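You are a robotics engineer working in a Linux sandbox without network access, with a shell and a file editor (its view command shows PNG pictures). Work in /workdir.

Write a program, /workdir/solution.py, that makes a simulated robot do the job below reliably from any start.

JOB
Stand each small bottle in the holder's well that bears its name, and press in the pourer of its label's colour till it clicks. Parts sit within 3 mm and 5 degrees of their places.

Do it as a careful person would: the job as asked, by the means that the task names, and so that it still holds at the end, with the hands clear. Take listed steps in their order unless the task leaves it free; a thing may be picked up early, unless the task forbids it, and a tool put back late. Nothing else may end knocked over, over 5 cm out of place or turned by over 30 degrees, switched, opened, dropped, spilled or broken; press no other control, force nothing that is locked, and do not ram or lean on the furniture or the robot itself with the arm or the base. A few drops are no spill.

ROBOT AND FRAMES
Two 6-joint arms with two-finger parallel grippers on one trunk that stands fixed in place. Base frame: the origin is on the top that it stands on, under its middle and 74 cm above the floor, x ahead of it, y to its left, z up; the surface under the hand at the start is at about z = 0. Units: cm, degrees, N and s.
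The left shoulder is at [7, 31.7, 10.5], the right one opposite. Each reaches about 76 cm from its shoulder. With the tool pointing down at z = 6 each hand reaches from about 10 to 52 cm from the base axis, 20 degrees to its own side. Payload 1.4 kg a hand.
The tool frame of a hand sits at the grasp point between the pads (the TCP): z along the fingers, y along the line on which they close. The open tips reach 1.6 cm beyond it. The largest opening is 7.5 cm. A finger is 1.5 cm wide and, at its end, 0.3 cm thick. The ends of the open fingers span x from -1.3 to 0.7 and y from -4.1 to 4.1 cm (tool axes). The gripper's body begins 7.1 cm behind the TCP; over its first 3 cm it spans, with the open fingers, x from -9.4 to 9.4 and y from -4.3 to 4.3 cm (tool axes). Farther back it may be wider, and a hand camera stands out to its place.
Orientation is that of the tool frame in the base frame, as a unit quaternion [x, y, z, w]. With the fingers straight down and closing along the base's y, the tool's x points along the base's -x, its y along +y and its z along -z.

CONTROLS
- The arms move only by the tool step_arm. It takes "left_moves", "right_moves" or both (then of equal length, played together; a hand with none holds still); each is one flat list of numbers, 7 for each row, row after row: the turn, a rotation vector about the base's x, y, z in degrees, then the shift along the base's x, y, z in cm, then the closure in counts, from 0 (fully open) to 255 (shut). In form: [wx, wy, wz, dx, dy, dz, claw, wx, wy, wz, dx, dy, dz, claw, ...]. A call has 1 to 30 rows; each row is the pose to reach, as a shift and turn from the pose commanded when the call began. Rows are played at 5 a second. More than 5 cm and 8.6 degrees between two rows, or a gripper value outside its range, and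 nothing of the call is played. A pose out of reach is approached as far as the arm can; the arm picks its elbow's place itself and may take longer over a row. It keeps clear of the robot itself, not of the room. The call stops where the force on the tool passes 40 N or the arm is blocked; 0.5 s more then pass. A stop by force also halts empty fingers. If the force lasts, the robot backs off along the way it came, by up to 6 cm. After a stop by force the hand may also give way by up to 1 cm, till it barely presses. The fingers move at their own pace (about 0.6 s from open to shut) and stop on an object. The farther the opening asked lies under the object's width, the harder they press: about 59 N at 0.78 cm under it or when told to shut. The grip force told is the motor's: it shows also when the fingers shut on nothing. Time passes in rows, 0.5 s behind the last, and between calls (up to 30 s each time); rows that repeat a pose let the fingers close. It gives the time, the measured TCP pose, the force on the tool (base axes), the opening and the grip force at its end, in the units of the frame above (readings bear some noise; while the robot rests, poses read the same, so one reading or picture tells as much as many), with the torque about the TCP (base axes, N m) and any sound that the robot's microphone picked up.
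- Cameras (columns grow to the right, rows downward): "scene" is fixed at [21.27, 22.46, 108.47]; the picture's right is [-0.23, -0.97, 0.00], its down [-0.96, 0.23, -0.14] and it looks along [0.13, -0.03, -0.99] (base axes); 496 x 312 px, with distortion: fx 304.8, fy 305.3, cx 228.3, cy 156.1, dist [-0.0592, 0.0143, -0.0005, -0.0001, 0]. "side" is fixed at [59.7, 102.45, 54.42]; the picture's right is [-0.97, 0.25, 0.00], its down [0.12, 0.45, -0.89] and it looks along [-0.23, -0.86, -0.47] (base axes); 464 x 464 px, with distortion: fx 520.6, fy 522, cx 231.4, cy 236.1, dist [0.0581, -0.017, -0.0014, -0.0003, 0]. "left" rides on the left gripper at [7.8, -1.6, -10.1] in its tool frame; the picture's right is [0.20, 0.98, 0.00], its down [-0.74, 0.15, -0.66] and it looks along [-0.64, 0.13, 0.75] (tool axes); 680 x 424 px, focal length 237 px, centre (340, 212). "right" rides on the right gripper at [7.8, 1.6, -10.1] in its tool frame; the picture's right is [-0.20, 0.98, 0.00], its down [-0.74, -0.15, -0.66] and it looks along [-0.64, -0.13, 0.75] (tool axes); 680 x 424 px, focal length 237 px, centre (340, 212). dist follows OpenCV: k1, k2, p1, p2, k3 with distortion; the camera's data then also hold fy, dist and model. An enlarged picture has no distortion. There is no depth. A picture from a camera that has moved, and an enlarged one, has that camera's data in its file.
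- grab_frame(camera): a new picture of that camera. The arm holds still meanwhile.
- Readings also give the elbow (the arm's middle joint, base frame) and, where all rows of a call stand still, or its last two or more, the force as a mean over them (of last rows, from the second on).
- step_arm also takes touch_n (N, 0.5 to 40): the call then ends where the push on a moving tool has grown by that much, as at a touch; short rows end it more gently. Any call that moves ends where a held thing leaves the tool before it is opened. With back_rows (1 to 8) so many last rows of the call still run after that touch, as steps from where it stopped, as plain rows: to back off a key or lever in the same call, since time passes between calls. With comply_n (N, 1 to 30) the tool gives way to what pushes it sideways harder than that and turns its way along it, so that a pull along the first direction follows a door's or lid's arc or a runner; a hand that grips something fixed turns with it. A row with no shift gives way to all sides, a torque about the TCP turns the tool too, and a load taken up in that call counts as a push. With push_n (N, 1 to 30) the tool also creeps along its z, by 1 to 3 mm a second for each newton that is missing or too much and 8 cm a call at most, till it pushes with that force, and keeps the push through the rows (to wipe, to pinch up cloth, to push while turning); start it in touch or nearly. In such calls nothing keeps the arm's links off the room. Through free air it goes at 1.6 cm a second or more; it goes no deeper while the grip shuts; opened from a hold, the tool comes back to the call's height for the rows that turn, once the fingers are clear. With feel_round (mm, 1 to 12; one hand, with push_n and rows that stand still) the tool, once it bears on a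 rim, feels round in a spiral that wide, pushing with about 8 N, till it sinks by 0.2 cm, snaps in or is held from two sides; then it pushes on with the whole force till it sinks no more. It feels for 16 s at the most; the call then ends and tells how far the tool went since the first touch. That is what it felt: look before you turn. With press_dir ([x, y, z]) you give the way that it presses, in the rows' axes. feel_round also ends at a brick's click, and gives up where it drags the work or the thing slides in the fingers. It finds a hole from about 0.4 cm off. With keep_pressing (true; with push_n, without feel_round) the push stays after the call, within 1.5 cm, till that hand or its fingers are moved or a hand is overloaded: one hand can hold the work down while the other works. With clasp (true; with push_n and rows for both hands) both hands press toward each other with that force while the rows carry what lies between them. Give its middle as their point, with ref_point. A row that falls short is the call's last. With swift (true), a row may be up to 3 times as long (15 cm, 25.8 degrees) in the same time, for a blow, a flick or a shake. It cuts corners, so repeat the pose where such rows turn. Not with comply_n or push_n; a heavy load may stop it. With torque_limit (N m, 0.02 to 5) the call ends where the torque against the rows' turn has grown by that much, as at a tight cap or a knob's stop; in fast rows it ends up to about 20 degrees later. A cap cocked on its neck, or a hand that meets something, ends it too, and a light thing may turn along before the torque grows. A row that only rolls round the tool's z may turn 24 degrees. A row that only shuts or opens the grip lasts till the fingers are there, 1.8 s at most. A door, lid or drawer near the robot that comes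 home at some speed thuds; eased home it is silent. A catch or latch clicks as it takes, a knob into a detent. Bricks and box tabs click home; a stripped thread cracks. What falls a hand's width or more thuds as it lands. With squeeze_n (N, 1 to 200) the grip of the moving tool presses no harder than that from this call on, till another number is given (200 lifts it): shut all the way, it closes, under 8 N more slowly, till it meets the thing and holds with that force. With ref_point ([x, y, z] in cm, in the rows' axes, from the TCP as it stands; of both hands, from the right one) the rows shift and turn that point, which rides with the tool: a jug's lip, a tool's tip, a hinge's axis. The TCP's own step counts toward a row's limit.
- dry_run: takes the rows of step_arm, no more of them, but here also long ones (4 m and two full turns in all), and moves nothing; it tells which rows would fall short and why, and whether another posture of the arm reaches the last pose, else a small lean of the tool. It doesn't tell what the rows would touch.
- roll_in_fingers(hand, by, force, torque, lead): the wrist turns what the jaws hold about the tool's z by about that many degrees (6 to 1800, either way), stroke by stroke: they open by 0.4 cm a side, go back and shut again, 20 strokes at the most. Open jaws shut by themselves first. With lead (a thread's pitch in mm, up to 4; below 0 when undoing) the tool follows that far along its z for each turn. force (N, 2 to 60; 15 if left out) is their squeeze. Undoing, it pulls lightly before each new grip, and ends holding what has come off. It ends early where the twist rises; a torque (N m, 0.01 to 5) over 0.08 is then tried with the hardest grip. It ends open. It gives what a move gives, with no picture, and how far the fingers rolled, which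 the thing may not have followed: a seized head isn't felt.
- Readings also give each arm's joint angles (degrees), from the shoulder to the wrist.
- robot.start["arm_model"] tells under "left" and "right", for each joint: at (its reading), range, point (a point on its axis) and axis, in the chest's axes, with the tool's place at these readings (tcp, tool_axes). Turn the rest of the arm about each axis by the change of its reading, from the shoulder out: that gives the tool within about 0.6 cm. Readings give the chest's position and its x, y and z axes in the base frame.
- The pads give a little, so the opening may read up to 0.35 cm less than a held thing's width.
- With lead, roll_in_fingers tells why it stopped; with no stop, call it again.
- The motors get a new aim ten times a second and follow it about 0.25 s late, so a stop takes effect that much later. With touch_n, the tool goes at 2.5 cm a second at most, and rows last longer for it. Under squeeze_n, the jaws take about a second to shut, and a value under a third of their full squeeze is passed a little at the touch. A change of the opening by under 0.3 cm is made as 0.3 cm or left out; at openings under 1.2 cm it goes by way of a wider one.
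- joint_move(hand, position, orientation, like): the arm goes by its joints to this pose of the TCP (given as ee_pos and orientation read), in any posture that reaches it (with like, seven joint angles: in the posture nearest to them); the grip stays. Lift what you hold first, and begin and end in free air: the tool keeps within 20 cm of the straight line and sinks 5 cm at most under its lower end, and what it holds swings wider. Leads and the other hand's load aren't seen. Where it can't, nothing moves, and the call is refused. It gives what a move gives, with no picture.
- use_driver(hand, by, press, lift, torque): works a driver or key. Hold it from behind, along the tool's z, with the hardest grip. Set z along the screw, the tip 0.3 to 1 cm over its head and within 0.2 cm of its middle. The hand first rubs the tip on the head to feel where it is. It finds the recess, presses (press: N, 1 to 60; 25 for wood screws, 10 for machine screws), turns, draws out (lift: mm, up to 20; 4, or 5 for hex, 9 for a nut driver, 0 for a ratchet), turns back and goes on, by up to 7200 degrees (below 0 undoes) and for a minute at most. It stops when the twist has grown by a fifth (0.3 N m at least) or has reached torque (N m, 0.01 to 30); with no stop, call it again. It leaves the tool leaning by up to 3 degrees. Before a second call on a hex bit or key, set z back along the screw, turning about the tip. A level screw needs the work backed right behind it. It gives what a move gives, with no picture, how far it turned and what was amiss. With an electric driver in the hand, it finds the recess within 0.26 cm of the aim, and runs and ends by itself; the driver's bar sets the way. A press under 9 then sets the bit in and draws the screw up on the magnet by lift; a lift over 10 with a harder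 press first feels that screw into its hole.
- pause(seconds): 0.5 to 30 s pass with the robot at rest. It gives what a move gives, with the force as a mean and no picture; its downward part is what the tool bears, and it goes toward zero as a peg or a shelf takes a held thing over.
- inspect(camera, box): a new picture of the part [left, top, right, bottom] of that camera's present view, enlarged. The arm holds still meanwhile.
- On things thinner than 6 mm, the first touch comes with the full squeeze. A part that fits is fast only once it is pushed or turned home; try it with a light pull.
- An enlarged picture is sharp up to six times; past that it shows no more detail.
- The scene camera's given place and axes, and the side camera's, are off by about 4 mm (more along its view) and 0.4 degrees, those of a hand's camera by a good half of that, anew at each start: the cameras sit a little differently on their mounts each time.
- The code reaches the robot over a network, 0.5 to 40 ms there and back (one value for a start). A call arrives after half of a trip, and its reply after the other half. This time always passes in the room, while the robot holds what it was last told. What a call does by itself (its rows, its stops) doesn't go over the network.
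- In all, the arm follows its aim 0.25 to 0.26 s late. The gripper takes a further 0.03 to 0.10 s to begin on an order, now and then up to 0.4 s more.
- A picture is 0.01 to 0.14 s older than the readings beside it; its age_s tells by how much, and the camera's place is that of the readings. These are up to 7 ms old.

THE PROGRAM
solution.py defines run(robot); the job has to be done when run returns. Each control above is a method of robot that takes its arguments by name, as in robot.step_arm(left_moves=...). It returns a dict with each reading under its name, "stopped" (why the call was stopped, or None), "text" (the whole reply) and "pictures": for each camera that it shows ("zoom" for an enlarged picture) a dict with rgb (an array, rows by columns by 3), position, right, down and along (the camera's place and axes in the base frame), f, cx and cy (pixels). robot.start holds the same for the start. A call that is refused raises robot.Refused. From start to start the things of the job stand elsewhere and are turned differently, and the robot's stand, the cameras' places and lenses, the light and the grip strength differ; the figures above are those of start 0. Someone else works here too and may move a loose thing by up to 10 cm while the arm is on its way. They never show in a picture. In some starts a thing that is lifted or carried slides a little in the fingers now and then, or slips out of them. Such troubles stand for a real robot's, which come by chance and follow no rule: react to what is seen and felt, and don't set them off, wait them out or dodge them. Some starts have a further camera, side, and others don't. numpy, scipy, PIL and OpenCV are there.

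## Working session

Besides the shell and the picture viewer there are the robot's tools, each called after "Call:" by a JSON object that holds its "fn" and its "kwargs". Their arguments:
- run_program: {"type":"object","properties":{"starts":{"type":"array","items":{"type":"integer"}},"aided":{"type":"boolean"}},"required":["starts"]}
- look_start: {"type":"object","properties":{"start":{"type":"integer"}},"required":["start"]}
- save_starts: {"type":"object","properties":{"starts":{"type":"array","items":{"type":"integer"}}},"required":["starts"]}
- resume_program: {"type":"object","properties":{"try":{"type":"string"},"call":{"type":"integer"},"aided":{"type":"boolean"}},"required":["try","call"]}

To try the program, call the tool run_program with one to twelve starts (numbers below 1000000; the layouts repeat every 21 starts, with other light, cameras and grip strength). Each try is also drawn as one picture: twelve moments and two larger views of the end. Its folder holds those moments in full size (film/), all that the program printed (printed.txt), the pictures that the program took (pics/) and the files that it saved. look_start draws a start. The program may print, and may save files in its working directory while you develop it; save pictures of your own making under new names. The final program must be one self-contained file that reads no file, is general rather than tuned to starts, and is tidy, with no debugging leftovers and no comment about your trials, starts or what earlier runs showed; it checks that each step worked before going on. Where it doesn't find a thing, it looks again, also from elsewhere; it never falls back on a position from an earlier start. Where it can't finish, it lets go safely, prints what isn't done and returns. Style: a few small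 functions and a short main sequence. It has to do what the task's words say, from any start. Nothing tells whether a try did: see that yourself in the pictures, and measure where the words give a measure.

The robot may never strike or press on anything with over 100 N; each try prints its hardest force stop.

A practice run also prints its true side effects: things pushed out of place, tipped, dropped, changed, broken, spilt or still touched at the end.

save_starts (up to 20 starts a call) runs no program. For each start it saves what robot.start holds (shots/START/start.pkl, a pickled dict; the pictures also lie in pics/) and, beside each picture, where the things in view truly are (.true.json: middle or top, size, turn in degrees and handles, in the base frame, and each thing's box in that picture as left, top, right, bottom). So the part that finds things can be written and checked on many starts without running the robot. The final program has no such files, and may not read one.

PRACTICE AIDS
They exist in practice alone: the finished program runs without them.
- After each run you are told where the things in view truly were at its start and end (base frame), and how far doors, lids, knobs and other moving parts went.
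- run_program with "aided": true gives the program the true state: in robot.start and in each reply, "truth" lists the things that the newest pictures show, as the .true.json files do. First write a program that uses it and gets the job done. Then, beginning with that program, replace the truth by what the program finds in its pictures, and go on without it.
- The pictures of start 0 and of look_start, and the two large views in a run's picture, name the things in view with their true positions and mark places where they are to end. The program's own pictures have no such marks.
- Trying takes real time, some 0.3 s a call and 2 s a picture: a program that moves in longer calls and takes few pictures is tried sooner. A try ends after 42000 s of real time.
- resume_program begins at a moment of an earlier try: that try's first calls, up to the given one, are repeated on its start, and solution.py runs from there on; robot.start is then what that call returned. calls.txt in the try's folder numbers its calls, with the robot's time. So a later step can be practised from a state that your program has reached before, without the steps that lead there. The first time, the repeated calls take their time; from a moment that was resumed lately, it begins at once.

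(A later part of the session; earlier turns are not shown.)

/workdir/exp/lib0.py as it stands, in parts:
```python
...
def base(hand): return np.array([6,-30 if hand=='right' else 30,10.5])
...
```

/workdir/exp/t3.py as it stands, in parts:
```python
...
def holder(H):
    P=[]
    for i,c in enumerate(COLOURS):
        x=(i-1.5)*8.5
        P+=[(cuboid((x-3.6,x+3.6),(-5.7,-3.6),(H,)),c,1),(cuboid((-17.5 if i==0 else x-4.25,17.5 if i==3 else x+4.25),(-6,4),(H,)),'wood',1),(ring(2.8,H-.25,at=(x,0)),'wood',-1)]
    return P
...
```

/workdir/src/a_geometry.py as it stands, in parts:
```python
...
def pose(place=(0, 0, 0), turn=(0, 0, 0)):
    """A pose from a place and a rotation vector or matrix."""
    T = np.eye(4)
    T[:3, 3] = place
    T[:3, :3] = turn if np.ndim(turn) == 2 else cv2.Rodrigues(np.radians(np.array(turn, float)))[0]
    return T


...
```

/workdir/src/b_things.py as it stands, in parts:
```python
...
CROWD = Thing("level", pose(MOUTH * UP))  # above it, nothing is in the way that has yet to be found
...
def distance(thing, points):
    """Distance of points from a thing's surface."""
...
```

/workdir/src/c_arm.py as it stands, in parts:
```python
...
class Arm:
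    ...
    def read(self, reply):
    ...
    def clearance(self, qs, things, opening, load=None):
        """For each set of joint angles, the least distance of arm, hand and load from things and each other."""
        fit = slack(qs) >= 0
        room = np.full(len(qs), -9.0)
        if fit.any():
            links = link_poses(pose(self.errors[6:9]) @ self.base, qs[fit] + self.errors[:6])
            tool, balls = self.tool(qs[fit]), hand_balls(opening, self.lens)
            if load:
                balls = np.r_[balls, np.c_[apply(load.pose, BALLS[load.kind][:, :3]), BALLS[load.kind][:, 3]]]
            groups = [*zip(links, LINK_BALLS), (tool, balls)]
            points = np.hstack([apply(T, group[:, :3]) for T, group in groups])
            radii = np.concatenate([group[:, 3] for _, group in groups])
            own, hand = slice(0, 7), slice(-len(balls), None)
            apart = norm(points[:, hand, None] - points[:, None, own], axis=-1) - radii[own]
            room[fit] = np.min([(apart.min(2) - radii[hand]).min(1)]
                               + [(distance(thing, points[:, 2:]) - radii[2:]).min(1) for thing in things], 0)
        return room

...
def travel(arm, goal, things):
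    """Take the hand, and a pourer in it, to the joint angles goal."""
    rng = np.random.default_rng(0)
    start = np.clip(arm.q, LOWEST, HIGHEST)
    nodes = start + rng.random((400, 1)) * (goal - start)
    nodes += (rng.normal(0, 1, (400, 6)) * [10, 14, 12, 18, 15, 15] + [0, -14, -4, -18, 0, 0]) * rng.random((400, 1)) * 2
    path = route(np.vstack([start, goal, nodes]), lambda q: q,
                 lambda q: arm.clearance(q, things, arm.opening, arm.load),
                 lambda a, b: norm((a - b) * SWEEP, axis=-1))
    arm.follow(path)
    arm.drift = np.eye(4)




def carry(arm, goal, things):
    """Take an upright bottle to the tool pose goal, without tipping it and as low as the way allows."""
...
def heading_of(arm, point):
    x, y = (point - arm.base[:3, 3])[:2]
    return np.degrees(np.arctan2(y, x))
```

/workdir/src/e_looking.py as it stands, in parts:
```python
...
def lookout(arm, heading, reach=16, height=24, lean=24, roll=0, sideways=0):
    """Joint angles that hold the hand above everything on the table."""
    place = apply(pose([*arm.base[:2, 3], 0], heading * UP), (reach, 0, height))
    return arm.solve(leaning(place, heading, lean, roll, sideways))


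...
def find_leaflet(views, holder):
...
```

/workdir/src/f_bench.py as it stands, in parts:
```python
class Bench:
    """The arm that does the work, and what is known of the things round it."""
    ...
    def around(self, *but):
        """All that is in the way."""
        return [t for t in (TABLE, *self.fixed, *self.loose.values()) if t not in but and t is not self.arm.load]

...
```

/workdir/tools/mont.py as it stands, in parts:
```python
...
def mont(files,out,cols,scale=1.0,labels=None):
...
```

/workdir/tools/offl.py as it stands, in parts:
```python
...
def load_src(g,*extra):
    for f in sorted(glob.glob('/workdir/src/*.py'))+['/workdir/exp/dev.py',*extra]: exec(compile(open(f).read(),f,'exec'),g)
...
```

```bash
cd /workdir; cat src/g_moves.py src/h_job.py; cat exp/dev.py exp/trace.py exp/e6.py; cat tools/offl.py tools/build.sh
```

```text
# ---------------------------------------------------------------- taking and setting down

BACK = {"bottle": 8, "pourer": 6}  # how far the hand stands off before and after a hold
WEIGHT = {"bottle": 3, "pourer": 0.2}
MARGINS = {"bottle": (1.05,), "pourer": (1.1, 0.6, 0.3)}  # between an open finger and the thing


def spun(T, angles=range(0, 360, 10)):
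    """Poses of a round thing turned about its axis; at 0 its x points as far down as it can."""
    y = unit(np.cross(T[:3, 2], [0.02, 0, -1]))
    return pose(T[:3, 3], np.c_[np.cross(y, T[:3, 2]), y, T[:3, 2]]) @ np.array([pose(turn=a * UP) for a in angles])


def grips(kind):
    """Ways to hold a thing: its pose in the tool's frame, its width between the fingers, and a cost."""
    if kind == "bottle":
        return [(inv(leaning(height * UP, 0, lean)), width, cost + lean / 40)
                for height, width, cost in ((6.6, 5.4, 0), (11, 2.5, 2)) for lean in range(12, 70, 8)]
    return [(pose(depth * UP) @ inv(leaning(height * UP, 0, lean, roll)), width, cost + abs(lean - 70) / 40)
            for height, depth, width, cost in ((COLLAR, 0.6, 3, 0), (COLLAR, 1.1, 3, 1), (0.9, 1.0, 1.5, 3))
            for lean in range(30, 121, 10) for roll in (0, 180)]


def appraise(arm, tools, kind, opening, things):
    """A cost for each tool pose at which the hand is to take or leave a thing; infinite where it cannot."""
    ways = [tools @ pose(-back * UP) for back in (0, 1, 3, BACK[kind])] + [raised(tools, 2), raised(tools, 4.5)]
    qs = np.array([arm.solve(way) for way in ways])
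    costs, able = np.full(len(tools), np.inf), (slack(qs) > 1).all(0) & (np.abs(qs - qs[0]).max((0, 2)) < 50)
    able[able] = arm.clearance(qs[0, able], [TABLE], opening) > 0.15
    if able.any():
        qs = qs[:, able]
        room = arm.clearance(qs.reshape(-1, 6), things, opening).reshape(len(ways), -1).min(0)
        strain = 2 * ramp(slack(qs[0]), 12, 0) + (qs[0, :, 4] / 50) ** 2 + (qs[0, :, 5] / 120) ** 2
        costs[able] = np.where(room > 0.03, 1.5 * ramp(room, 2, 0) + 4 * ramp(room, 0.5, 0) + strain, np.inf)
    return costs


def choose_grasp(bench, thing, ways, destinations):
    """The best tool pose and opening for taking a thing so that it can be left at one of the destinations."""
    arm, others, best = bench.arm, bench.around(thing, TABLE), (np.inf, None, None)
    for held, width, cost in sorted(ways, key=lambda way: way[2]):
        if cost >= best[0]:
            break
        tools = spun(thing.pose) @ inv(held)
        tools = tools[arm.clearance(arm.solve(tools), [thing], width + 2 * MARGINS[thing.kind][-1]) > 0.05]
        options = [(np.inf, None, None)]
        for margin in MARGINS[thing.kind] if len(tools) else ():
            costs = appraise(arm, tools, thing.kind, width + 2 * margin, others) + cost + 0.5 / margin
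            options.append((costs.min(), tools[costs.argmin()], width + 2 * margin))
        cost, tool, opening = min(options, key=lambda option: option[0])
        if cost < best[0] and destinations is not None:
            cost += appraise(arm, destinations @ inv(held), thing.kind, width + 2, others).min()
        if cost < best[0]:
            best = (cost, tool, opening)
    return best[1:]


def sight(bench, thing, reach, spread=0.7):
    """Look at a thing from close by, and correct its pose, its neighbours' and the hand's."""
    arm, spreads = bench.arm, {bench.holder: None}
    for other in bench.loose.values():
        if other is not arm.load and distance(other, thing.middle()) < 6:
            spreads[other] = (0.3, 0.3, 0.03, 0.1, 0.1, 2)
    low, upright = thing.pose[2, 3] < 0.5 or thing.middle()[2] < 2, thing.kind == "bottle"
    spreads[thing] = (spread, spread, 0.03 if low else spread, *[0.5 if low else 5] * 2, 0.1 if upright else 6)
    views = hand_views(arm, (thing.middle(), 7 if upright else 5))
    shares = look(arm, views, spreads, (0.25, 0.4), reach)[0][thing]
    if shares[:, 0].max() < 0.3:
        raise Setback(f"the {thing.colour} {thing.kind} is not where it was")
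    if thing.kind == "pourer":
        turn_spout(views, thing)


def reach_for(bench, thing, ways, destinations=None):
    """Put the open fingers round a thing, looking at it again on the way."""
    arm, stand_off = bench.arm, pose(-BACK[thing.kind] * UP)
    for attempt in range(4):
        tool, opening = choose_grasp(bench, thing, ways, destinations)
        if tool is None:
            raise Setback(f"there is no way to take the {thing.colour} {thing.kind}")
        arm.grip(opening)
        miss = gap(arm.tool(), tool @ stand_off)
        if attempt and norm(miss[:3]) < 3 and norm(miss[3:]) < 16:
            break
        travel(arm, arm.solve(tool @ stand_off), bench.around())
        sight(bench, thing, 1.0)
    else:
        raise Setback(f"the hand found no good stand at the {thing.colour} {thing.kind}")
    held = inv(tool) @ thing.pose
    for back in (2.5, 0):
        poses = thing.pose @ np.array([pose(turn=spin * UP) for spin in range(360)]) @ inv(held)
        tool = poses[np.einsum("nij,ij->n", poses[:, :3, :3], tool[:3, :3]).argmax()]
        arm.glide(tool @ pose(-back * UP), 1.2)
        arm.settle(tool @ pose(-back * UP), 0.12 if opening < 4.5 else 0.2)
        if back:
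            sight(bench, thing, 0.5, 0.3)
    return opening


def take(bench, thing, destinations):
    """Grip a thing and lift it."""
    arm = bench.arm
    reach_for(bench, thing, grips(thing.kind), destinations)
    arm.grip(0)
    if arm.opening < 1:
        raise Setback(f"the fingers missed the {thing.colour} {thing.kind}")
    thing.pose = inv(arm.tool()) @ thing.pose
    thing.pose[1, 3] -= thing.middle()[1]
    arm.load, arm.burden = thing, WEIGHT[thing.kind]
    arm.glide(raised(arm.tool(), 4), 1)


def bring(bench, destinations, height):
    """Bring the load to hover over the best of the destinations, and give that one."""
    arm, load = bench.arm, bench.arm.load
    costs = appraise(arm, destinations @ inv(load.pose), load.kind, arm.opening + 2, bench.around(TABLE))
    if not np.isfinite(costs.min()):
        raise Setback(f"the {load.colour} {load.kind} cannot be brought to its place as it is held")
    goal = raised(destinations[costs.argmin()], height) @ inv(load.pose)
    if load.kind == "bottle":
        carry(arm, goal, bench.around())
    else:
        travel(arm, arm.solve(goal), bench.around())
    return destinations[costs.argmin()]


def let_go(bench):
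    """Open the fingers and draw the hand back."""
    arm, load = bench.arm, bench.arm.load
    if load:
        load.pose, arm.load = arm.tool() @ load.pose, None
    arm.burden = 0
    arm.grip(min(arm.opening + 2.2, FULL_OPENING))
    arm.glide(arm.tool() @ pose(-BACK[load.kind if load else "pourer"] * UP))


def upright_at(T, place):
    """The upright pose at a place that is turned least from T."""
    return pose(place, Rotation.align_vectors([UP], [T[:3, 2]])[0].as_matrix() @ T[:3, :3])


def line_up(bench, host, seat, height, within):
    """Hold the load upright and at a height over its seat, a pose in the host's frame, as the camera shows it."""
    arm, load = bench.arm, bench.arm.load
    for attempt in range(7):
        spreads = {bench.holder: None, load: (0.3, 0.05, 0.3, 1.5, 4, 1.5)}
        spreads.setdefault(host, (0.1, 0.1, 0.02, 0.7, 0.7, 0.01))
        views = hand_views(arm, (apply(arm.tool() @ load.pose, UP * (5 if load.kind == "bottle" else 0)),
                                 7 if load.kind == "bottle" else 5))
        shares = look(arm, views, spreads, (0.3, 0.5), 0.4 if attempt else 1.0)[0]
        if min(shares[thing].max() for thing in (load, host)) < 0.3:
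            raise Setback(f"the {load.colour} {load.kind} or its place is not seen")
        now = arm.tool() @ load.pose
        goal = upright_at(now, raised(host.pose @ seat, height)[:3, 3])
        miss = gap(now, goal)
        if norm(miss[:2]) < within * (1 + attempt / 8) and abs(miss[2]) < 0.3 and norm(miss[3:]) < 2:
            return goal
        if norm(miss[:3]) > 0.7:
            arm.glide(goal @ inv(load.pose), 1)
        arm.settle(goal @ inv(load.pose), 0.7 * within, 3)
    raise Setback(f"the {load.colour} {load.kind} could not be lined up")


def lower(arm, start, depth):
    """Lower the load from the pose start till it bears on something; gives how far it went."""
    for down in np.arange(0.4, depth + 0.9, 0.4):
        arm.settle(raised(start, -down) @ inv(arm.load.pose), 0.08, 1)
        gone = (start - arm.tool() @ arm.load.pose)[2, 3]
        if gone > depth or down - gone > 0.45:
            break
    return gone


# ---------------------------------------------------------------- the job

def stand_bottle(bench, colour):
    """Stand a bottle in the well that bears its name."""
    bottle, seats = bench.loose["bottle", colour], spun(bench.well(colour))
    take(bench, bottle, seats)
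    bring(bench, seats, 4)
    start = line_up(bench, bench.holder, inv(bench.holder.pose) @ bench.well(colour), 3, 0.1)
    if lower(bench.arm, start, 3) < 2.4:
        raise Setback(f"the {colour} bottle did not go into its well")
    let_go(bench)
    sight(bench, bottle, 0.5, 0.3)


# ---- dev helpers
import time, pickle, os
np.set_printoptions(precision=2,suppress=True,linewidth=170)
NAMES=dict(zip(('spiced','peach','basil','cacao'),COLOURS))
COUNT=[0]
def overlay(view,things,arm=None,k=1):
    im=cv2.resize((view.rgb[...,::-1]**.75*255).astype(np.uint8),None,fx=k,fy=k)
    for t in things:
        T=arm.tool()@t.pose if arm is not None and t is arm.load else t.pose
        for X,s,sg in outlines(t):
            L=apply(inv(view.pose)@T,X)
            if L[:,2].min()<1: continue
            h=cv2.convexHull(((view.pixels(L)+.5)*k-.5).astype(np.float32))[:,0]
            for a,b in zip(h,np.roll(h,-1,0)):
                if np.abs(a).max()<5000 and np.abs(b).max()<5000:
                    for u in np.arange(0,1,6/max(norm(b-a),6)): cv2.circle(im,tuple(np.rint(a+u*(b-a)).astype(int)),0,(0,255,255),-1)
    return im
def dump(tag,views,things,arm=None):
    for i,v in enumerate(views):
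        cv2.imwrite(f'd{COUNT[0]:03d}_{tag}_{i}.jpg',overlay(v,things,arm))
    COUNT[0]+=1
def true_things(reply):
    out={}
    for t in reply['truth']:
        n=t['name'].split()
        if n[-1]=='bottle': out['bottle',NAMES[n[0]]]=t
        elif n[-1]=='pourer': out['pourer',n[0]]=t
        else: out[n[-1],None]=t
    return out
def tell(arm,tag):
    r=arm.reply
    extra={k:v for k,v in r.items() if not k.startswith(('left_','right_','chest')) and k not in('text','pictures','truth','t','stopped') and 'allow' not in k}
    print(f'{tag:14s} t={r["t"]} tool',arm.tool()[:3,3],'aim-q',arm.aim-arm.q,'F',arm.force,'open',arm.opening,extra or '')
class Counting:
    def __init__(s,r): s.r=r;s.n=0;s.start=r.start;s.Refused=r.Refused;s.log=[]
    def __getattr__(s,k):
        f=getattr(s.r,k)
        def g(**kw):
            s.n+=1;rep=f(**kw)
            if 'truth' in rep: s.truth=rep['truth']
            return rep
        return g
def save(bench,tag):
    r=bench.robot;bench.robot=bench.arm.robot=None;o=bench.overview;bench.overview=freeze([o])[0];rep=bench.arm.reply;bench.arm.reply={k:v for k,v in rep.items() if k!='pictures'}
    plain=lambda t:(t.kind,t.pose,t.colour)
    d=dict(arm={k:v for k,v in bench.arm.__dict__.items() if k!='load'},load=bench.arm.load and (bench.arm.load.kind,bench.arm.load.colour),fixed=[plain(t) for t in bench.fixed],loose={k:plain(t) for k,t in bench.loose.items()},
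       rest={k:v for k,v in bench.__dict__.items() if k not in('arm','fixed','loose','holder')})
    pickle.dump(d,open(f'state{r.n}.pkl','wb'));bench.robot=bench.arm.robot=r;bench.overview=o
    print('saved',r.n,tag)
def restore(robot,f):
    d=pickle.load(open(f,'rb')) if isinstance(f,str) else pickle.loads(f);b=Bench.__new__(Bench);b.__dict__.update(d['rest']);b.robot=robot
    v=View.__new__(View);v.__dict__.update(b.overview);v.rgb=v.rgb.astype(np.float32)/255;b.overview=v
    b.arm=Arm.__new__(Arm);b.arm.__dict__.update(d['arm']);b.arm.robot=robot
    b.fixed=[Thing(*t) for t in d['fixed']];b.holder=[t for t in b.fixed if t.kind=='holder'][0];b.loose={k:Thing(*t) for k,t in d['loose'].items()};b.arm.load=d['load'] and b.loose[d['load']]
    return b
def freeze(views):
    return [dict(v.__dict__,rgb=(v.rgb*255+.5).astype(np.uint8),blurred={}) for v in views]
LOG=open('log.txt','w')
def log(*a): print(*a,file=LOG,flush=True)
_look=look
def look(arm,views,spreads,*a,**k):
    d0=arm.tool();p0={t:t.pose for t in spreads};sh,cov=_look(arm,views,spreads,*a,**k)
    log(f' look d{COUNT[0]:03d} hand',gap(d0,arm.tool()),*[f'| {t.kind}{t.colour if t.kind!="holder" else ""} {sh[t].max(0)[:3] if t.kind!="holder" else sh[t].sum().round(1)} {gap(p0[t],t.pose) if spreads[t] is not None else ""}' for t in spreads])
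    if len(views)>1: dump('look',views[-1:],list(spreads),arm)
    else: COUNT[0]+=1
    return sh,cov
_play=Arm.play
def play(arm,aims,**k):
    try: _play(arm,aims,**k)
    finally:
        r=arm.reply;extra={k:v for k,v in r.items() if not k.startswith(('left_','right_','chest')) and k not in('text','pictures','truth','t') and v and 'allow' not in k}
        log(f'{arm.robot.n} t={r["t"]} n{len(aims)} tool',arm.tool()[:3,3],'aim-q',arm.aim-arm.q,'F',arm.force,'op',arm.opening,extra or '')
        DATA.append((arm.q,arm.aim,arm.force,r[arm.hand+'_wrist_torque'],arm.burden,r['text']))
DATA=[]
Arm.play=play
def traced(f):
    def g(*a,**k):
        t=time.time();log('>>',f.__name__);r=f(*a,**k);log('<<',f.__name__,f'{time.time()-t:.1f}s',r if np.isscalar(r) else '');return r
    return g
for n_ in ('choose_grasp','take','bring','line_up','lower','let_go','calibrate'): globals()[n_]=traced(globals()[n_])
def run(robot):
    robot=Counting(robot);b=Bench(robot);b.prepare();b.survey();print(b.arm.errors,len(b.loose));save(b,'surveyed')
    try:
        for c in COLOURS:
            stand_bottle(b,c);save(b,c);print(gap(b.well(c),b.loose['bottle',c].pose)[:3],tilt(b.loose['bottle',c].pose))
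    finally: pickle.dump(DATA,open('data.pkl','wb'))
import glob,pickle,json
from tools.util import *
def load_src(g,*extra):
    for f in sorted(glob.glob('/workdir/src/*.py'))+['/workdir/exp/dev.py',*extra]: exec(compile(open(f).read(),f,'exec'),g)
def thaw(g,ds):
    out=[]
    for d in ds:
        v=g['View'].__new__(g['View']);v.__dict__.update(d);v.rgb=d['rgb'].astype(np.float32)/255;v.blurred={};out.append(v)
    return out
def load_survey(g,f):
    d=pickle.load(open(f,'rb'));vs=thaw(g,d['views']);th=[g['Thing'](*t) for t in d['things']]
    sc=[v for v in vs if v.pose[2,3]>80];h=g['Thing']('holder',th[0].pose,th[0].colour);g['locate'](sc,h,(1,1,1,.01,.01,.01),.6,.15)
    for v in sc: v.pose[:3,3]-=h.pose[:3,3]-th[0].pose[:3,3]
    s=int(f.split('start')[-1].split('/')[0]);s=28 if s%21==7 else s%21
    T=g['true_things']({'truth':[x for f in glob.glob(f'shots/{s}/pics/*.true.json') for x in json.load(open(f))['things']]})
    return d,vs,th,T
def crops(g,vs,x,r=6,n=160,extra=()):
    out=[]
    for v in vs:
        p=g['apply'](x.pose,(0,0,4));L=g['apply'](np.linalg.inv(v.pose),p);uv=v.project(p)
        if L[2]<3 or not v.holds(uv): continue
        k=n/2/(r*v.f[0]/L[2]);M=np.array([[k,0,n/2-k*uv[0]],[0,k,n/2-k*uv[1]]])
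        im=cv2.warpAffine((v.rgb[...,::-1]**.75*255).astype(np.uint8),M,(n,n),flags=cv2.INTER_CUBIC)
        for X,s,sg in g['outlines'](x)+list(extra):
            h=cv2.convexHull((v.project(g['apply'](x.pose,X))@M[:,:2].T+M[:,2]).astype(np.float32))[:,0]
            for a,b in zip(h,np.roll(h,-1,0)):
                for u in np.arange(0,1,5/max(np.linalg.norm(b-a),5)): cv2.circle(im,tuple(np.rint(a+u*(b-a)).astype(int)),0,(0,255,255),-1)
        if x.kind=='pourer':
            for u in v.project(g['apply'](x.pose,g['SPOUT']))@M[:,:2].T+M[:,2]: cv2.circle(im,tuple(np.rint(u).astype(int)),1,(255,0,255),-1)
        out.append(im)
    return out
#!/bin/bash
# build.sh [extra files...]  -> solution.py
cd /workdir; cat src/*.py "$@" > solution.py; python3 -m py_compile solution.py && wc -l solution.py
```

```bash
cd /workdir; cat runs/010_start15/calls.txt; cat runs/010_start15/log.txt; cat > exp/t9.py <<'E'
from tools.offl import *
load_src(globals())
class R: pass
r=R(); r.start=pickle.load(open('shots/15/start.pkl','rb'))
b=Bench(r);arm=b.arm
whole=[b.overview];holder=b.holder;b.fixed+=[holder,find_leaflet(whole,holder)]
middle = holder.pose[:3, 3]
heading, reach = heading_of(arm, middle), norm((middle - arm.base[:3, 3])[:2])
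print(arm.hand,heading,reach,arm.base[:3,3])
for turn, nearer, lean, roll, sideways in ((0, 12, 20, 0, 0), (20, 4, 25, -80, 0), (15, 10, 20, -30, -30),(0, 14, 50, 0, 0), (-15, 10, 20, 30, 30), (-20, 4, 25, 80, 0)):
    goal = lookout(arm, heading + turn, max(reach - nearer, 18), 22, lean, roll, sideways)
    print(goal,[(t.kind,arm.clearance(goal[None],[t],7.5)[0].round(1)) for t in [CROWD,*b.around()]])
E
python3 - < exp/t9.py
```

```text
1 2.4 s step_arm
2 4.9 s step_arm
3 4.9 s grab_frame
4 5.0 s inspect
5 5.0 s inspect
1 t=2.4 n9 tool [ 39.73 -29.45  23.97] aim-q [ 0.18 -0.61 -1.07 -0.54 -0.46  0.6 ] F [ 0.8 -1.2 -0.2] op 7.51 
2 t=4.9 n10 tool [ 20.31 -36.8   24.19] aim-q [-0.42 -0.3   0.99  0.4  -0.04 -0.2 ] F [ 1.5 -0.1  0.3] op 7.51 
>> calibrate
right 45.01592876787238 25.43463190219194 [  6.02 -29.99  10.51]
[ 45.02 -23.65  10.56  -6.91   0.     0.  ] [('level', np.float64(0.0)), ('level', np.float64(4.5)), ('pole', np.float64(4.5)), ('arm', np.float64(4.5)), ('holder', np.float64(4.5)), ('leaflet', np.float64(4.5))]
[ 49.   -27.87  17.53 -13.8    6.69 -65.42] [('level', np.float64(-0.2)), ('level', np.float64(11.6)), ('pole', np.float64(6.6)), ('arm', np.float64(12.3)), ('holder', np.float64(12.3)), ('leaflet', np.float64(12.3))]
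[ 81.51 -19.02  10.03   2.51 -35.01 -54.86] [('level', np.float64(-9.0)), ('level', np.float64(-9.0)), ('pole', np.float64(-9.0)), ('arm', np.float64(-9.0)), ('holder', np.float64(-9.0)), ('leaflet', np.float64(-9.0))]
[ 45.02 -51.47  31.9  -30.42   0.     0.  ] [('level', np.float64(-1.8)), ('level', np.float64(3.8)), ('pole', np.float64(3.8)), ('arm', np.float64(3.8)), ('holder', np.float64(3.8)), ('leaflet', np.float64(3.8))]
[  8.52 -19.02  10.03   2.51  35.01  54.86] [('level', np.float64(-9.0)), ('level', np.float64(-9.0)), ('pole', np.float64(-9.0)), ('arm', np.float64(-9.0)), ('holder', np.float64(-9.0)), ('leaflet', np.float64(-9.0))]
[ 41.03 -27.87  17.53 -13.8   -6.69  65.42] [('level', np.float64(-0.2)), ('level', np.float64(11.6)), ('pole', np.float64(12.3)), ('arm', np.float64(12.3)), ('holder', np.float64(12.3)), ('leaflet', np.float64(12.3))]
```

```bash
cd /workdir; python3 - <<'E'
import re
s=open('src/c_arm.py').read()
s=s.replace("[(distance(thing, points[:, 2:]) - radii[2:]).min(1) for thing in things]","[(distance(thing, points[:, 4:]) - radii[4:]).min(1) for thing in things]")
s=s.replace("arm.drift = np.eye(4)\n\n\n\n\ndef carry","arm.drift = np.eye(4)\n\n\ndef carry")
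open('src/c_arm.py','w').write(s)
s=open('src/e_looking.py').read()
s=s.replace("(15, 10, 20, -30, -30)","(15, 8, 30, -30, -30)").replace("(-15, 10, 20, 30, 30)","(-15, 8, 30, 30, 30)").replace("(0, 12, 20, 0, 0)","(0, 12, 24, 0, 0)")
open('src/e_looking.py','w').write(s)
E
sed -i 's/(15, 10, 20, -30, -30)/(15, 8, 30, -30, -30)/; s/(-15, 10, 20, 30, 30)/(-15, 8, 30, 30, 30)/; s/(0, 12, 20, 0, 0)/(0, 12, 24, 0, 0)/' exp/t9.py; python3 - < exp/t9.py | sed 's/np.float64//g'; tools/build.sh exp/dev.py exp/trace.py exp/e6.py
```

```text
right 45.01592876787238 25.43463190219194 [  6.02 -29.99  10.51]
[ 45.02 -27.21  13.2   -9.99   0.     0.  ] [('level', (4.7)), ('level', (4.7)), ('pole', (4.7)), ('arm', (4.7)), ('holder', (4.7)), ('leaflet', (4.7))]
[ 49.   -27.87  17.53 -13.8    6.69 -65.42] [('level', (7.1)), ('level', (12.3)), ('pole', (6.6)), ('arm', (12.3)), ('holder', (12.3)), ('leaflet', (12.3))]
[ 85.33 -26.34  15.85  -2.83 -39.58 -58.72] [('level', (-9.0)), ('level', (-9.0)), ('pole', (-9.0)), ('arm', (-9.0)), ('holder', (-9.0)), ('leaflet', (-9.0))]
[ 45.02 -51.47  31.9  -30.42   0.     0.  ] [('level', (3.8)), ('level', (3.8)), ('pole', (3.8)), ('arm', (3.8)), ('holder', (3.8)), ('leaflet', (3.8))]
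[  4.7  -26.34  15.85  -2.83  39.58  58.72] [('level', (-9.0)), ('level', (-9.0)), ('pole', (-9.0)), ('arm', (-9.0)), ('holder', (-9.0)), ('leaflet', (-9.0))]
[ 41.03 -27.87  17.53 -13.8   -6.69  65.42] [('level', (7.1)), ('level', (12.3)), ('pole', (12.3)), ('arm', (12.3)), ('holder', (12.3)), ('leaflet', (12.3))]
1144 solution.py
```

Call:
{"fn": "run_program", "kwargs": {"starts": [15]}}

```text
start 15: the program crashed; ended at 115 s after 93 calls; force stops 0; side effects: sp peach is still touched; picture: runs/011_start15/film.png
truly, at the start (base frame, cm): spiced rum bottle middle [31.5, 5.8, 5.9], turned 54.0 degrees; peach syrup bottle middle [17.0, -13.3, 5.9], turned 1.0 degrees; basil syrup bottle middle [42.4, -36.7, 5.9], turned 92.0 degrees; cacao syrup bottle middle [52.5, -46.7, 5.9], turned -160.0 degrees; blue pourer middle [51.0, -14.9, 1.5], turned -99.0 degrees; orange pourer middle [14.5, 1.7, 1.5], turned -179.0 degrees; green pourer middle [15.5, -21.9, 1.5], turned 44.0 degrees; red pourer middle [38.1, -1.1, 1.5], turned -162.0 degrees; pourer block middle [31.1, -25.5, 1.4], turned -45.0 degrees; leaflet middle [57.2, 3.2, 13.3], turned -43.0 degrees
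truly, at the end (base frame, cm): spiced rum bottle middle [31.0, -7.7, 6.9], turned 44.0 degrees; peach syrup bottle middle [17.5, -13.1, 5.9], turned -3.0 degrees; basil syrup bottle middle [42.4, -36.7, 5.9], turned 92.0 degrees; cacao syrup bottle middle [52.5, -46.7, 5.9], turned -160.0 degrees; blue pourer middle [51.0, -14.9, 1.5], turned -99.0 degrees; orange pourer middle [14.5, 1.7, 1.5], turned -179.0 degrees; green pourer middle [15.5, -21.9, 1.5], turned 44.0 degrees; red pourer middle [35.5, -2.0, 1.5], turned 18.0 degrees; pourer block middle [31.1, -25.5, 1.4], turned -45.0 degrees; leaflet middle [57.2, 3.2, 13.3], turned -43.0 degrees
[-0.71 -0.19  0.32  1.51  1.29  1.86  0.92 -0.27 -0.3  -0.1  -0.01 -0.16 -0.21  0.1  -0.02] 9
saved 35 surveyed
saved 78 blue
[ 0.01 -0.06 -0.1 ] 0.3571445679529297
Traceback (most recent call last):
  File "solution.py", line 1143, in run
    stand_bottle(b,c);save(b,c);print(gap(b.well(c),b.loose['bottle',c].pose)[:3],tilt(b.loose['bottle',c].pose))
    ~~~~~~~~~~~~^^^^^
  File "solution.py", line 1050, in stand_bottle
    take(bench, bottle, seats)
    ~~~~^^^^^^^^^^^^^^^^^^^^^^
  File "solution.py", line 1136, in g
    t=time.time();log('>>',f.__name__);r=f(*a,**k);log('<<',f.__name__,f'{time.time()-t:.1f}s',r if np.isscalar(r) else '');return r
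                                         ~^^^^^^^^
  File "solution.py", line 981, in take
    arm.glide(raised(arm.tool(), 4), 1)
    ~~~~~~~~~^^^^^^^^^^^^^^^^^^^^^^^^^^
  File "solution.py", line 336, in glide
    self.follow(path, speed)
    ~~~~~~~~~~~^^^^^^^^^^^^^
  File "solution.py", line 313, in follow
    self.play(list(np.array([np.interp(marks, done, joint) for joint in aims.T]).T) + [aims[-1]])
    ~~~~~~~~~^^^^^^^^^^^^^^^^^^^^^^^^^^^^^^^^^^^^^^^^^^^^^^^^^^^^^^^^^^^^^^^^^^^^^^^^^^^^^^^^^^^^
  File "solution.py", line 1127, in play
    try: _play(arm,aims,**k)
         ~~~~~^^^^^^^^^^^^^^
  File "solution.py", line 298, in play
    raise Setback(f"the arm was stopped: {self.reply['stopped']}")
<run_path>.Setback: the arm was stopped: stopped in row 8 (right hand): the held thing left the tool; the commanded pose is now the measured one
```

```bash
cd /workdir; sed -n '/<< calibrate/,$p' runs/011_start15/log.txt | cut -c1-260; ls runs/011_start15
```

```text
<< calibrate 13.8s 
18 t=27.7 n25 tool [ 33.4  -24.88  23.85] aim-q [-0.15 -0.45  0.2   0.8   0.56 -1.07] F [1.7 0.  1.2] op 7.51 
 look d012 hand [ 0.07  0.14 -0.   -0.09 -0.27  0.35] | holder 7.4 
20 t=32.3 n20 tool [ 27.54 -47.71  23.91] aim-q [-0.21 -0.51  0.19  0.22 -0.71  0.67] F [ 0.6  1.1 -0.8] op 7.51 
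 look d013 hand [ 0.14  0.12  0.16  0.38 -0.22 -0.1 ] | holder 4.4 
22 t=35.5 n13 tool [ 20.46 -36.52  24.05] aim-q [ 0.42 -0.31  0.67  0.56  0.31 -1.08] F [ 1.2 -0.8  1.2] op 7.51 
 look d014 hand [ 0.02  0.01  0.08  0.03 -0.34  0.08] | holder 7.4 
26 t=38.1 n10 tool [ 21.99 -23.97  24.05] aim-q [ 0.2   0.38 -0.41 -0.85 -0.54 -0.19] F [-0.3 -1.  -1.4] op 7.51 
 look d015 hand [ 0.02  0.09  0.01 -0.12  0.05  0.15] | holder 9.2 
28 t=40.7 n10 tool [ 12.66 -15.5   24.05] aim-q [ 0.29  0.03  0.37 -0.12 -0.36 -0.15] F [1.9 0.2 1.9] op 7.51 
 look d016 hand [-0.07 -0.02 -0.1  -0.36 -0.1   0.04] | holder 9.5 
32 t=43.9 n13 tool [ 9.73 -7.3  23.68] aim-q [ 0.02  0.28  0.2  -0.86  0.81 -0.59] F [-0.4  0.3  0.7] op 7.51 
 look d017 hand [ 0.03 -0.1  -0.03 -0.21 -0.06  0.03] | holder 3.1 
34 t=48.5 n20 tool [ 30.12 -15.63  23.91] aim-q [-0.52  0.5  -0.72 -0.62 -0.49  1.1 ] F [-0.8  0.1 -0.8] op 7.51 
 look d018 hand [-0.11  0.04 -0.06  0.03  0.22  0.01] | holder 6.7 
>> take
>> choose_grasp
<< choose_grasp 0.1s 
36 t=56.4 n5 tool [ 30.16 -15.62  23.98] aim-q [-0.46  0.48 -0.58 -0.66 -0.52  0.81] F [-1.11 -0.29 -1.26] op 7.51 
37 t=59.2 n11 tool [31.27  3.81 14.72] aim-q [ 0.46  1.08 -0.57  0.5   0.51 -1.04] F [-1.9 -3.1 -1. ] op 7.51 
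 look d019 hand [ 0.02 -0.29 -0.26 -0.31 -0.13  0.22] | holder 2.2  | bottleblue [0.56 0.36 0.59] [-0.04 -0.02  0.    0.15  0.12  0.  ]
>> choose_grasp
<< choose_grasp 0.1s 
40 t=61.0 n5 tool [31.2   3.5  14.45] aim-q [ 0.42  0.99 -0.43  0.24  0.54 -0.65] F [-1.79 -3.35 -2.08] op 7.51 
41 t=63.4 n9 tool [31.65  4.79  9.2 ] aim-q [ 0.28  1.12  0.62 -0.61 -0.54 -0.63] F [ 0.1  0.2 -0.3] op 7.51 
 look d020 hand [ 0.06  0.11  0.04  0.09  0.07 -0.2 ] | holder 2.1  | bottleblue [0.57 0.37 0.59] [-0.    0.03 -0.    0.12 -0.02 -0.  ]
44 t=65.4 n6 tool [31.84  5.29  6.87] aim-q [ 0.2   1.45  0.33 -0.38  0.55  0.86] F [0.4 0.1 0.4] op 7.51 
45 t=66.4 n2 tool [31.99  5.57  6.84] aim-q [ 0.14  0.93 -0.48 -0.38  0.57  0.86] F [-1.8 -3.4 -1.2] op 7.51 
46 t=67.3 n2 tool [31.82  5.37  6.58] aim-q [ 0.11  0.97  0.48 -0.35  0.55  0.86] F [ 0.5  1.  -0.2] op 7.51 
47 t=69.0 n5 tool [31.83  5.36  6.57] aim-q [ 0.08  0.96  0.48 -0.35  0.64  0.76] F [ 0.4  -0.19  2.11] op 5.32 
48 t=71.6 n10 tool [31.69  5.07 10.43] aim-q [ 0.17  0.78 -2.59  1.14  0.54  0.51] F [-2.6 -2.5 -3.6] op 5.32 
<< take 13.8s 
>> bring
49 t=74.2 n10 tool [31.49 -8.13 11.42] aim-q [-0.01 -2.    0.21 -0.79 -0.77 -1.19] F [ 1.8  2.5 -1.2] op 5.32 
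<< bring 1.8s 
>> line_up
 look d021 hand [-0.2  -0.01 -0.19 -0.24  0.07  0.36] | holder 15.1  | bottleblue [0.62 0.46 0.85] [-0.05 -0.05  0.   -0.09  0.01 -0.48]
52 t=76.0 n5 tool [31.27 -7.88 10.53] aim-q [-0.37 -1.92  0.38 -0.81  0.45  0.83] F [ 1.5  2.2 -1.2] op 5.32 
53 t=76.9 n2 tool [31.32 -7.93 10.53] aim-q [-0.36 -1.92  0.38 -0.81 -0.65  0.73] F [ 1.6  1.6 -1.8] op 5.32 
54 t=77.8 n2 tool [31.22 -8.11 10.41] aim-q [-0.37 -1.85 -0.04 -0.46 -0.65  0.73] F [ 1.6  2.6 -1.9] op 5.32 
55 t=78.9 n3 tool [31.11 -8.35 10.36] aim-q [-0.25  0.22 -1.46  0.3  -0.53  0.63] F [-2.7 -1.9 -3.1] op 5.32 
 look d022 hand [ 0.04  0.05  0.07  0.09 -0.15 -0.24] | holder 14.9  | bottleblue [0.63 0.46 0.77] [-0.   -0.   -0.01 -0.09 -0.07 -0.65]
58 t=80.0 n2 tool [31.08 -8.06 10.56] aim-q [ 0.07  0.32 -1.55 -0.64  0.52  0.63] F [-1.4 -1.4 -3.3] op 5.32 
59 t=80.9 n2 tool [31.32 -8.16 10.6 ] aim-q [-0.24  0.43 -1.57 -0.66 -0.61  0.52] F [-2.1 -1.  -3.5] op 5.32 
60 t=81.8 n2 tool [31.32 -7.95 10.63] aim-q [-0.04  0.36 -1.3  -0.61 -0.53 -0.5 ] F [-1.3 -1.5 -3.7] op 5.32 
 look d023 hand [ 0.06 -0.11 -0.02 -0.07  0.07  0.12] | holder 14.9  | bottleblue [0.62 0.45 0.83] [-0.    0.    0.   -0.21 -0.   -0.83]
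63 t=83.1 n3 tool [31.34 -8.03 10.66] aim-q [ 0.01 -1.91  0.28 -0.69 -0.56 -0.4 ] F [ 1.   0.9 -2.4] op 5.32 
64 t=84.0 n2 tool [31.29 -8.09 10.61] aim-q [ 0.07 -1.9   0.39 -0.74 -0.56 -0.4 ] F [ 1.9  1.3 -1.9] op 5.32 
 look d024 hand [ 0.04 -0.   -0.05 -0.03  0.04 -0.21] | holder 14.9  | bottleblue [0.64 0.42 0.76] [-0.   -0.   -0.01 -0.14 -0.05 -0.91]
<< line_up 10.4s 
>> lower
67 t=85.2 n2 tool [31.27 -8.23 10.04] aim-q [ 0.26 -1.87  0.11 -0.68 -0.55 -0.4 ] F [ 1.8  2.  -2.1] op 5.32 
68 t=86.3 n3 tool [31.23 -8.08  9.48] aim-q [ 0.21  0.39 -0.51 -0.09 -0.57 -0.39] F [ 0.7  0.8 -2. ] op 5.32 
69 t=87.2 n2 tool [31.22 -8.05  9.45] aim-q [ 0.16  0.43 -0.32 -0.37 -0.55 -0.4 ] F [ 1.  -0.6 -1.4] op 5.32 
70 t=88.1 n2 tool [31.33 -8.11  9.23] aim-q [-0.13  0.47  0.3  -1.   -0.54 -0.4 ] F [-1.   1.2 -0.7] op 5.32 
71 t=89.0 n2 tool [31.25 -8.02  8.5 ] aim-q [ 0.12  0.3   0.43 -1.1  -0.54 -0.3 ] F [ 0.2  0.7 -1.5] op 5.32 
72 t=90.1 n3 tool [31.39 -8.12  8.11] aim-q [ 0.06 -1.84  0.28 -0.8  -0.55 -0.4 ] F [ 2.2  2.6 -2. ] op 5.32 
73 t=91.2 n3 tool [31.29 -8.01  7.79] aim-q [ 0.06  0.33  0.35 -0.75 -0.53 -0.31] F [-0.8  0.2 -1.6] op 5.32 
74 t=92.2 n2 tool [31.22 -8.08  7.41] aim-q [ 0.    0.46  0.35 -0.87 -0.52 -0.31] F [ 0.3 -0.9  2.3] op 5.32 
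<< lower 5.9s 3.1290096692367637
>> let_go
75 t=93.9 n5 tool [31.36 -7.95  7.44] aim-q [-0.01  0.51  0.35 -0.41 -0.53 -0.3 ] F [ 0.2  -0.24  0.57] op 7.51 
76 t=96.4 n10 tool [30.34 -9.07 15.18] aim-q [ 0.19 -1.4  -0.92  0.74 -0.54 -0.34] F [ 0.3  0.  -1.6] op 7.51 
<< let_go 1.7s 
 look d025 hand [-0.01  0.08  0.03 -0.   -0.08  0.09] | holder 14.7  | bottleblue [0.52 0.25 0.53] [ 0.05 -0.04  0.03 -0.15  0.35  0.  ]
>> take
>> choose_grasp
<< choose_grasp 0.1s 
79 t=98.2 n5 tool [30.3 -9.  15.3] aim-q [ 0.17 -1.38 -0.73  0.52 -0.55 -0.34] F [ 0.1   0.03 -1.51] op 7.51 
80 t=100.4 n8 tool [ 16.39 -14.97  14.46] aim-q [ 0.14 -1.06  0.92  0.41 -0.58 -0.46] F [ 0.3 -0.3  0.3] op 7.51 
 look d026 hand [ 0.06  0.02 -0.08 -0.71  0.17 -0.15] | holder 13.2  | bottleorange [0.76 0.07 0.9 ] [-0.02  0.03 -0.   -0.54  0.46  0.  ]
>> choose_grasp
<< choose_grasp 0.1s 
83 t=102.2 n5 tool [ 16.51 -14.94  14.51] aim-q [ 0.13 -1.06  0.9   0.39 -0.58 -0.46] F [1.11 0.88 0.9 ] op 7.51 
84 t=104.5 n9 tool [ 17.09 -14.07   8.76] aim-q [ 0.    0.47  0.71 -0.81 -0.56 -0.57] F [ 0.3 -0.1  0.5] op 7.51 
85 t=105.6 n3 tool [ 17.24 -13.96   9.23] aim-q [ 0.1  -0.44 -1.1  -0.59 -0.46 -0.67] F [-0.7  0.5 -0.8] op 7.51 
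86 t=106.7 n3 tool [ 17.23 -13.91   8.89] aim-q [ 0.    0.73 -1.1  -0.43 -0.46 -0.57] F [-0.7 -1.  -1.1] op 7.51 
 look d027 hand [-0.07 -0.06 -0.    0.18 -0.22  0.28] | holder 9.3  | bottleorange [0.67 0.34 0.95] [ 0.01  0.01 -0.    0.16 -0.12  0.  ]
89 t=108.7 n6 tool [ 17.33 -13.58   6.42] aim-q [-0.4   0.71  0.52 -0.41  0.6  -0.41] F [-0.2 -0.6  1.5] op 7.51 
90 t=109.8 n3 tool [ 17.37 -13.53   6.41] aim-q [-0.41  0.21 -1.16  0.59  0.62 -0.49] F [-1.4 -0.7 -0.4] op 7.51 
91 t=110.7 n2 tool [ 17.42 -13.6    6.52] aim-q [-0.47 -0.85 -0.98  0.51  0.46 -0.5 ] F [-0.4 -0.2 -1.1] op 7.51 
92 t=112.4 n5 tool [ 17.39 -13.66   6.55] aim-q [-0.32 -0.8  -0.94  0.28  0.32 -0.49] F [-0.42 -0.26 -0.13] op 5.29 
93 t=114.5 n8 tool [ 17.61 -13.56  11.14] aim-q [0. 0. 0. 0. 0. 0.] F [-0.3 -0.6  0.2] op 2.46 {'stopped': 'stopped in row 8 (right hand): the held thing left the tool; the commanded pose is now the measured one', 'stopped in row 8 (right hand)': 'the held thi
calls.txt
d019_look_0.jpg
d020_look_0.jpg
d021_look_0.jpg
d022_look_0.jpg
d023_look_0.jpg
d024_look_0.jpg
d025_look_0.jpg
d026_look_0.jpg
d027_look_0.jpg
data.pkl
film
film.png
log.txt
pics
printed.txt
solution.py
state35.pkl
state78.pkl
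```

View /workdir/runs/011_start15/film.png

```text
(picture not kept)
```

```bash
cd /workdir; ls runs/011_start15/pics | grep png | tr '\n' ' '; ls runs/011_start15/film; cat tools/mont.py; cat runs/011_start15/printed.txt | head -20
```

```text
000_left.png 000_right.png 000_scene.png 000_side.png 003_scene.png 004_zoom.png 005_zoom.png 007_right.png 010_right.png 012_right.png 015_right.png 017_right.png 020_right.png 023_right.png 025_right.png 028_right.png 029_zoom.png 030_zoom.png 032_right.png 035_right.png 036_zoom.png 037_zoom.png 039_right.png 042_right.png 046_right.png 047_zoom.png 051_right.png 052_zoom.png 061_right.png 062_zoom.png 067_right.png 068_zoom.png 073_right.png 074_zoom.png 077_right.png 078_zoom.png 092_right.png 093_zoom.png 096_right.png 097_zoom.png 103_right.png 104_zoom.png 00_0s.png
01_11s.png
02_22s.png
03_28s.png
04_41s.png
05_56s.png
06_69s.png
07_80s.png
08_91s.png
09_96s.png
10_109s.png
11_115s.png
import sys,cv2,numpy as np
def mont(files,out,cols,scale=1.0,labels=None):
    ims=[cv2.imread(f) if isinstance(f,str) else f for f in files]
    ims=[cv2.resize(i,None,fx=scale,fy=scale,interpolation=cv2.INTER_CUBIC if scale>1 else cv2.INTER_AREA) for i in ims]
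    H=max(i.shape[0] for i in ims);W=max(i.shape[1] for i in ims)
    rows=(len(ims)+cols-1)//cols
    M=np.zeros((rows*H,cols*W,3),np.uint8)
    for k,i in enumerate(ims):
        r,c=divmod(k,cols);M[r*H:r*H+i.shape[0],c*W:c*W+i.shape[1]]=i
        t=labels[k] if labels else (files[k] if isinstance(files[k],str) else str(k))
        cv2.putText(M,t[-34:],(c*W+3,r*H+14),0,0.45,(0,255,255),1)
    cv2.imwrite(out,M)
if __name__=='__main__':
    mont(sys.argv[4:],sys.argv[1],int(sys.argv[2]),float(sys.argv[3]))
[-0.71 -0.19  0.32  1.51  1.29  1.86  0.92 -0.27 -0.3  -0.1  -0.01 -0.16 -0.21  0.1  -0.02] 9
saved 35 surveyed
saved 78 blue
[ 0.01 -0.06 -0.1 ] 0.3571445679529297
Traceback (most recent call last):
  File "solution.py", line 1143, in run
    stand_bottle(b,c);save(b,c);print(gap(b.well(c),b.loose['bottle',c].pose)[:3],tilt(b.loose['bottle',c].pose))
    ~~~~~~~~~~~~^^^^^
  File "solution.py", line 1050, in stand_bottle
    take(bench, bottle, seats)
    ~~~~^^^^^^^^^^^^^^^^^^^^^^
  File "solution.py", line 1136, in g
    t=time.time();log('>>',f.__name__);r=f(*a,**k);log('<<',f.__name__,f'{time.time()-t:.1f}s',r if np.isscalar(r) else '');return r
                                         ~^^^^^^^^
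  File "solution.py", line 981, in take
    arm.glide(raised(arm.tool(), 4), 1)
```

```bash
cd /workdir; python3 - <<'E'
import cv2,glob
from tools.mont import mont
fs=sorted(glob.glob('runs/011_start15/film/*.png'))
ims=[cv2.imread(f) for f in fs];print(ims[0].shape)
h,w=ims[0].shape[:2]
mont([i[int(.22*h):int(.62*h),int(.25*w):int(.65*w)] for i in ims],'v/a.png',4,1.4,[f[-10:] for f in fs])
E
```

```text
(400, 640, 3)
```

View /workdir/v/a.png

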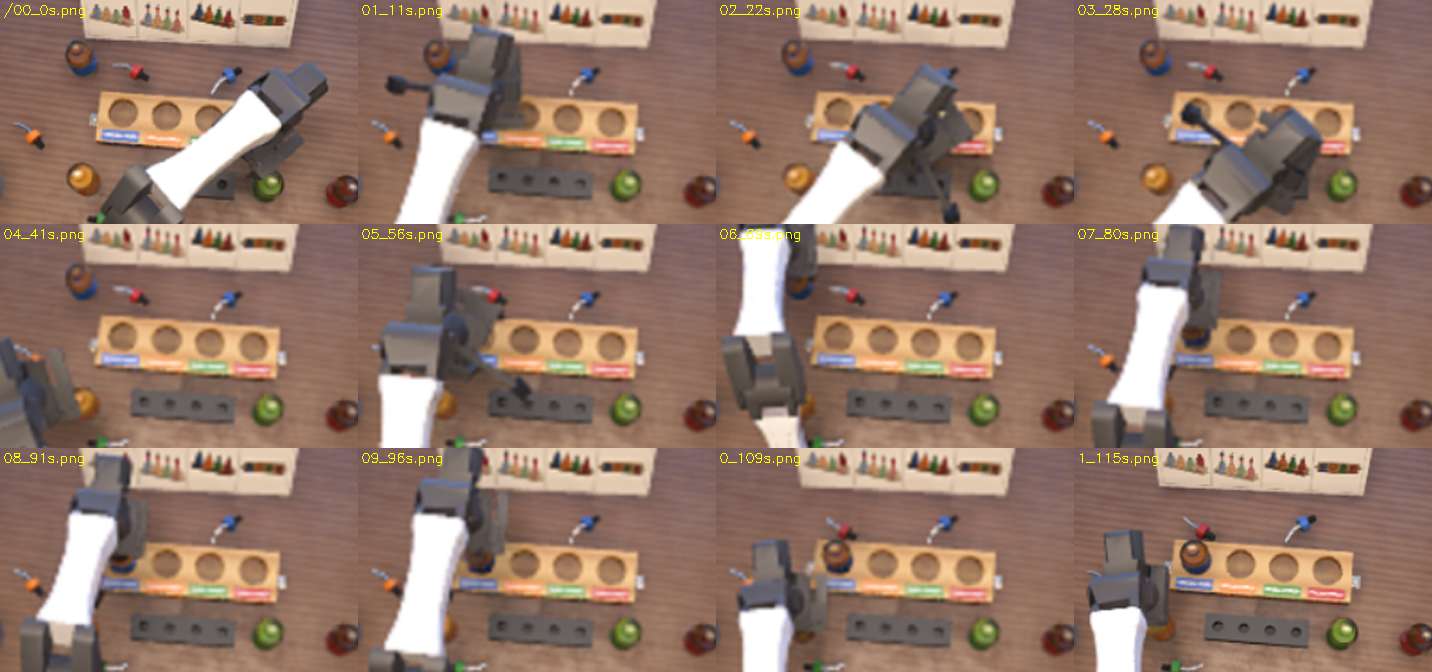

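```bash
cd /workdir; python3 tools/mont.py v/a.png 2 1 runs/011_start15/pics/{046,051,061,077,092,103}_right.png
```

```text
(no output)
```

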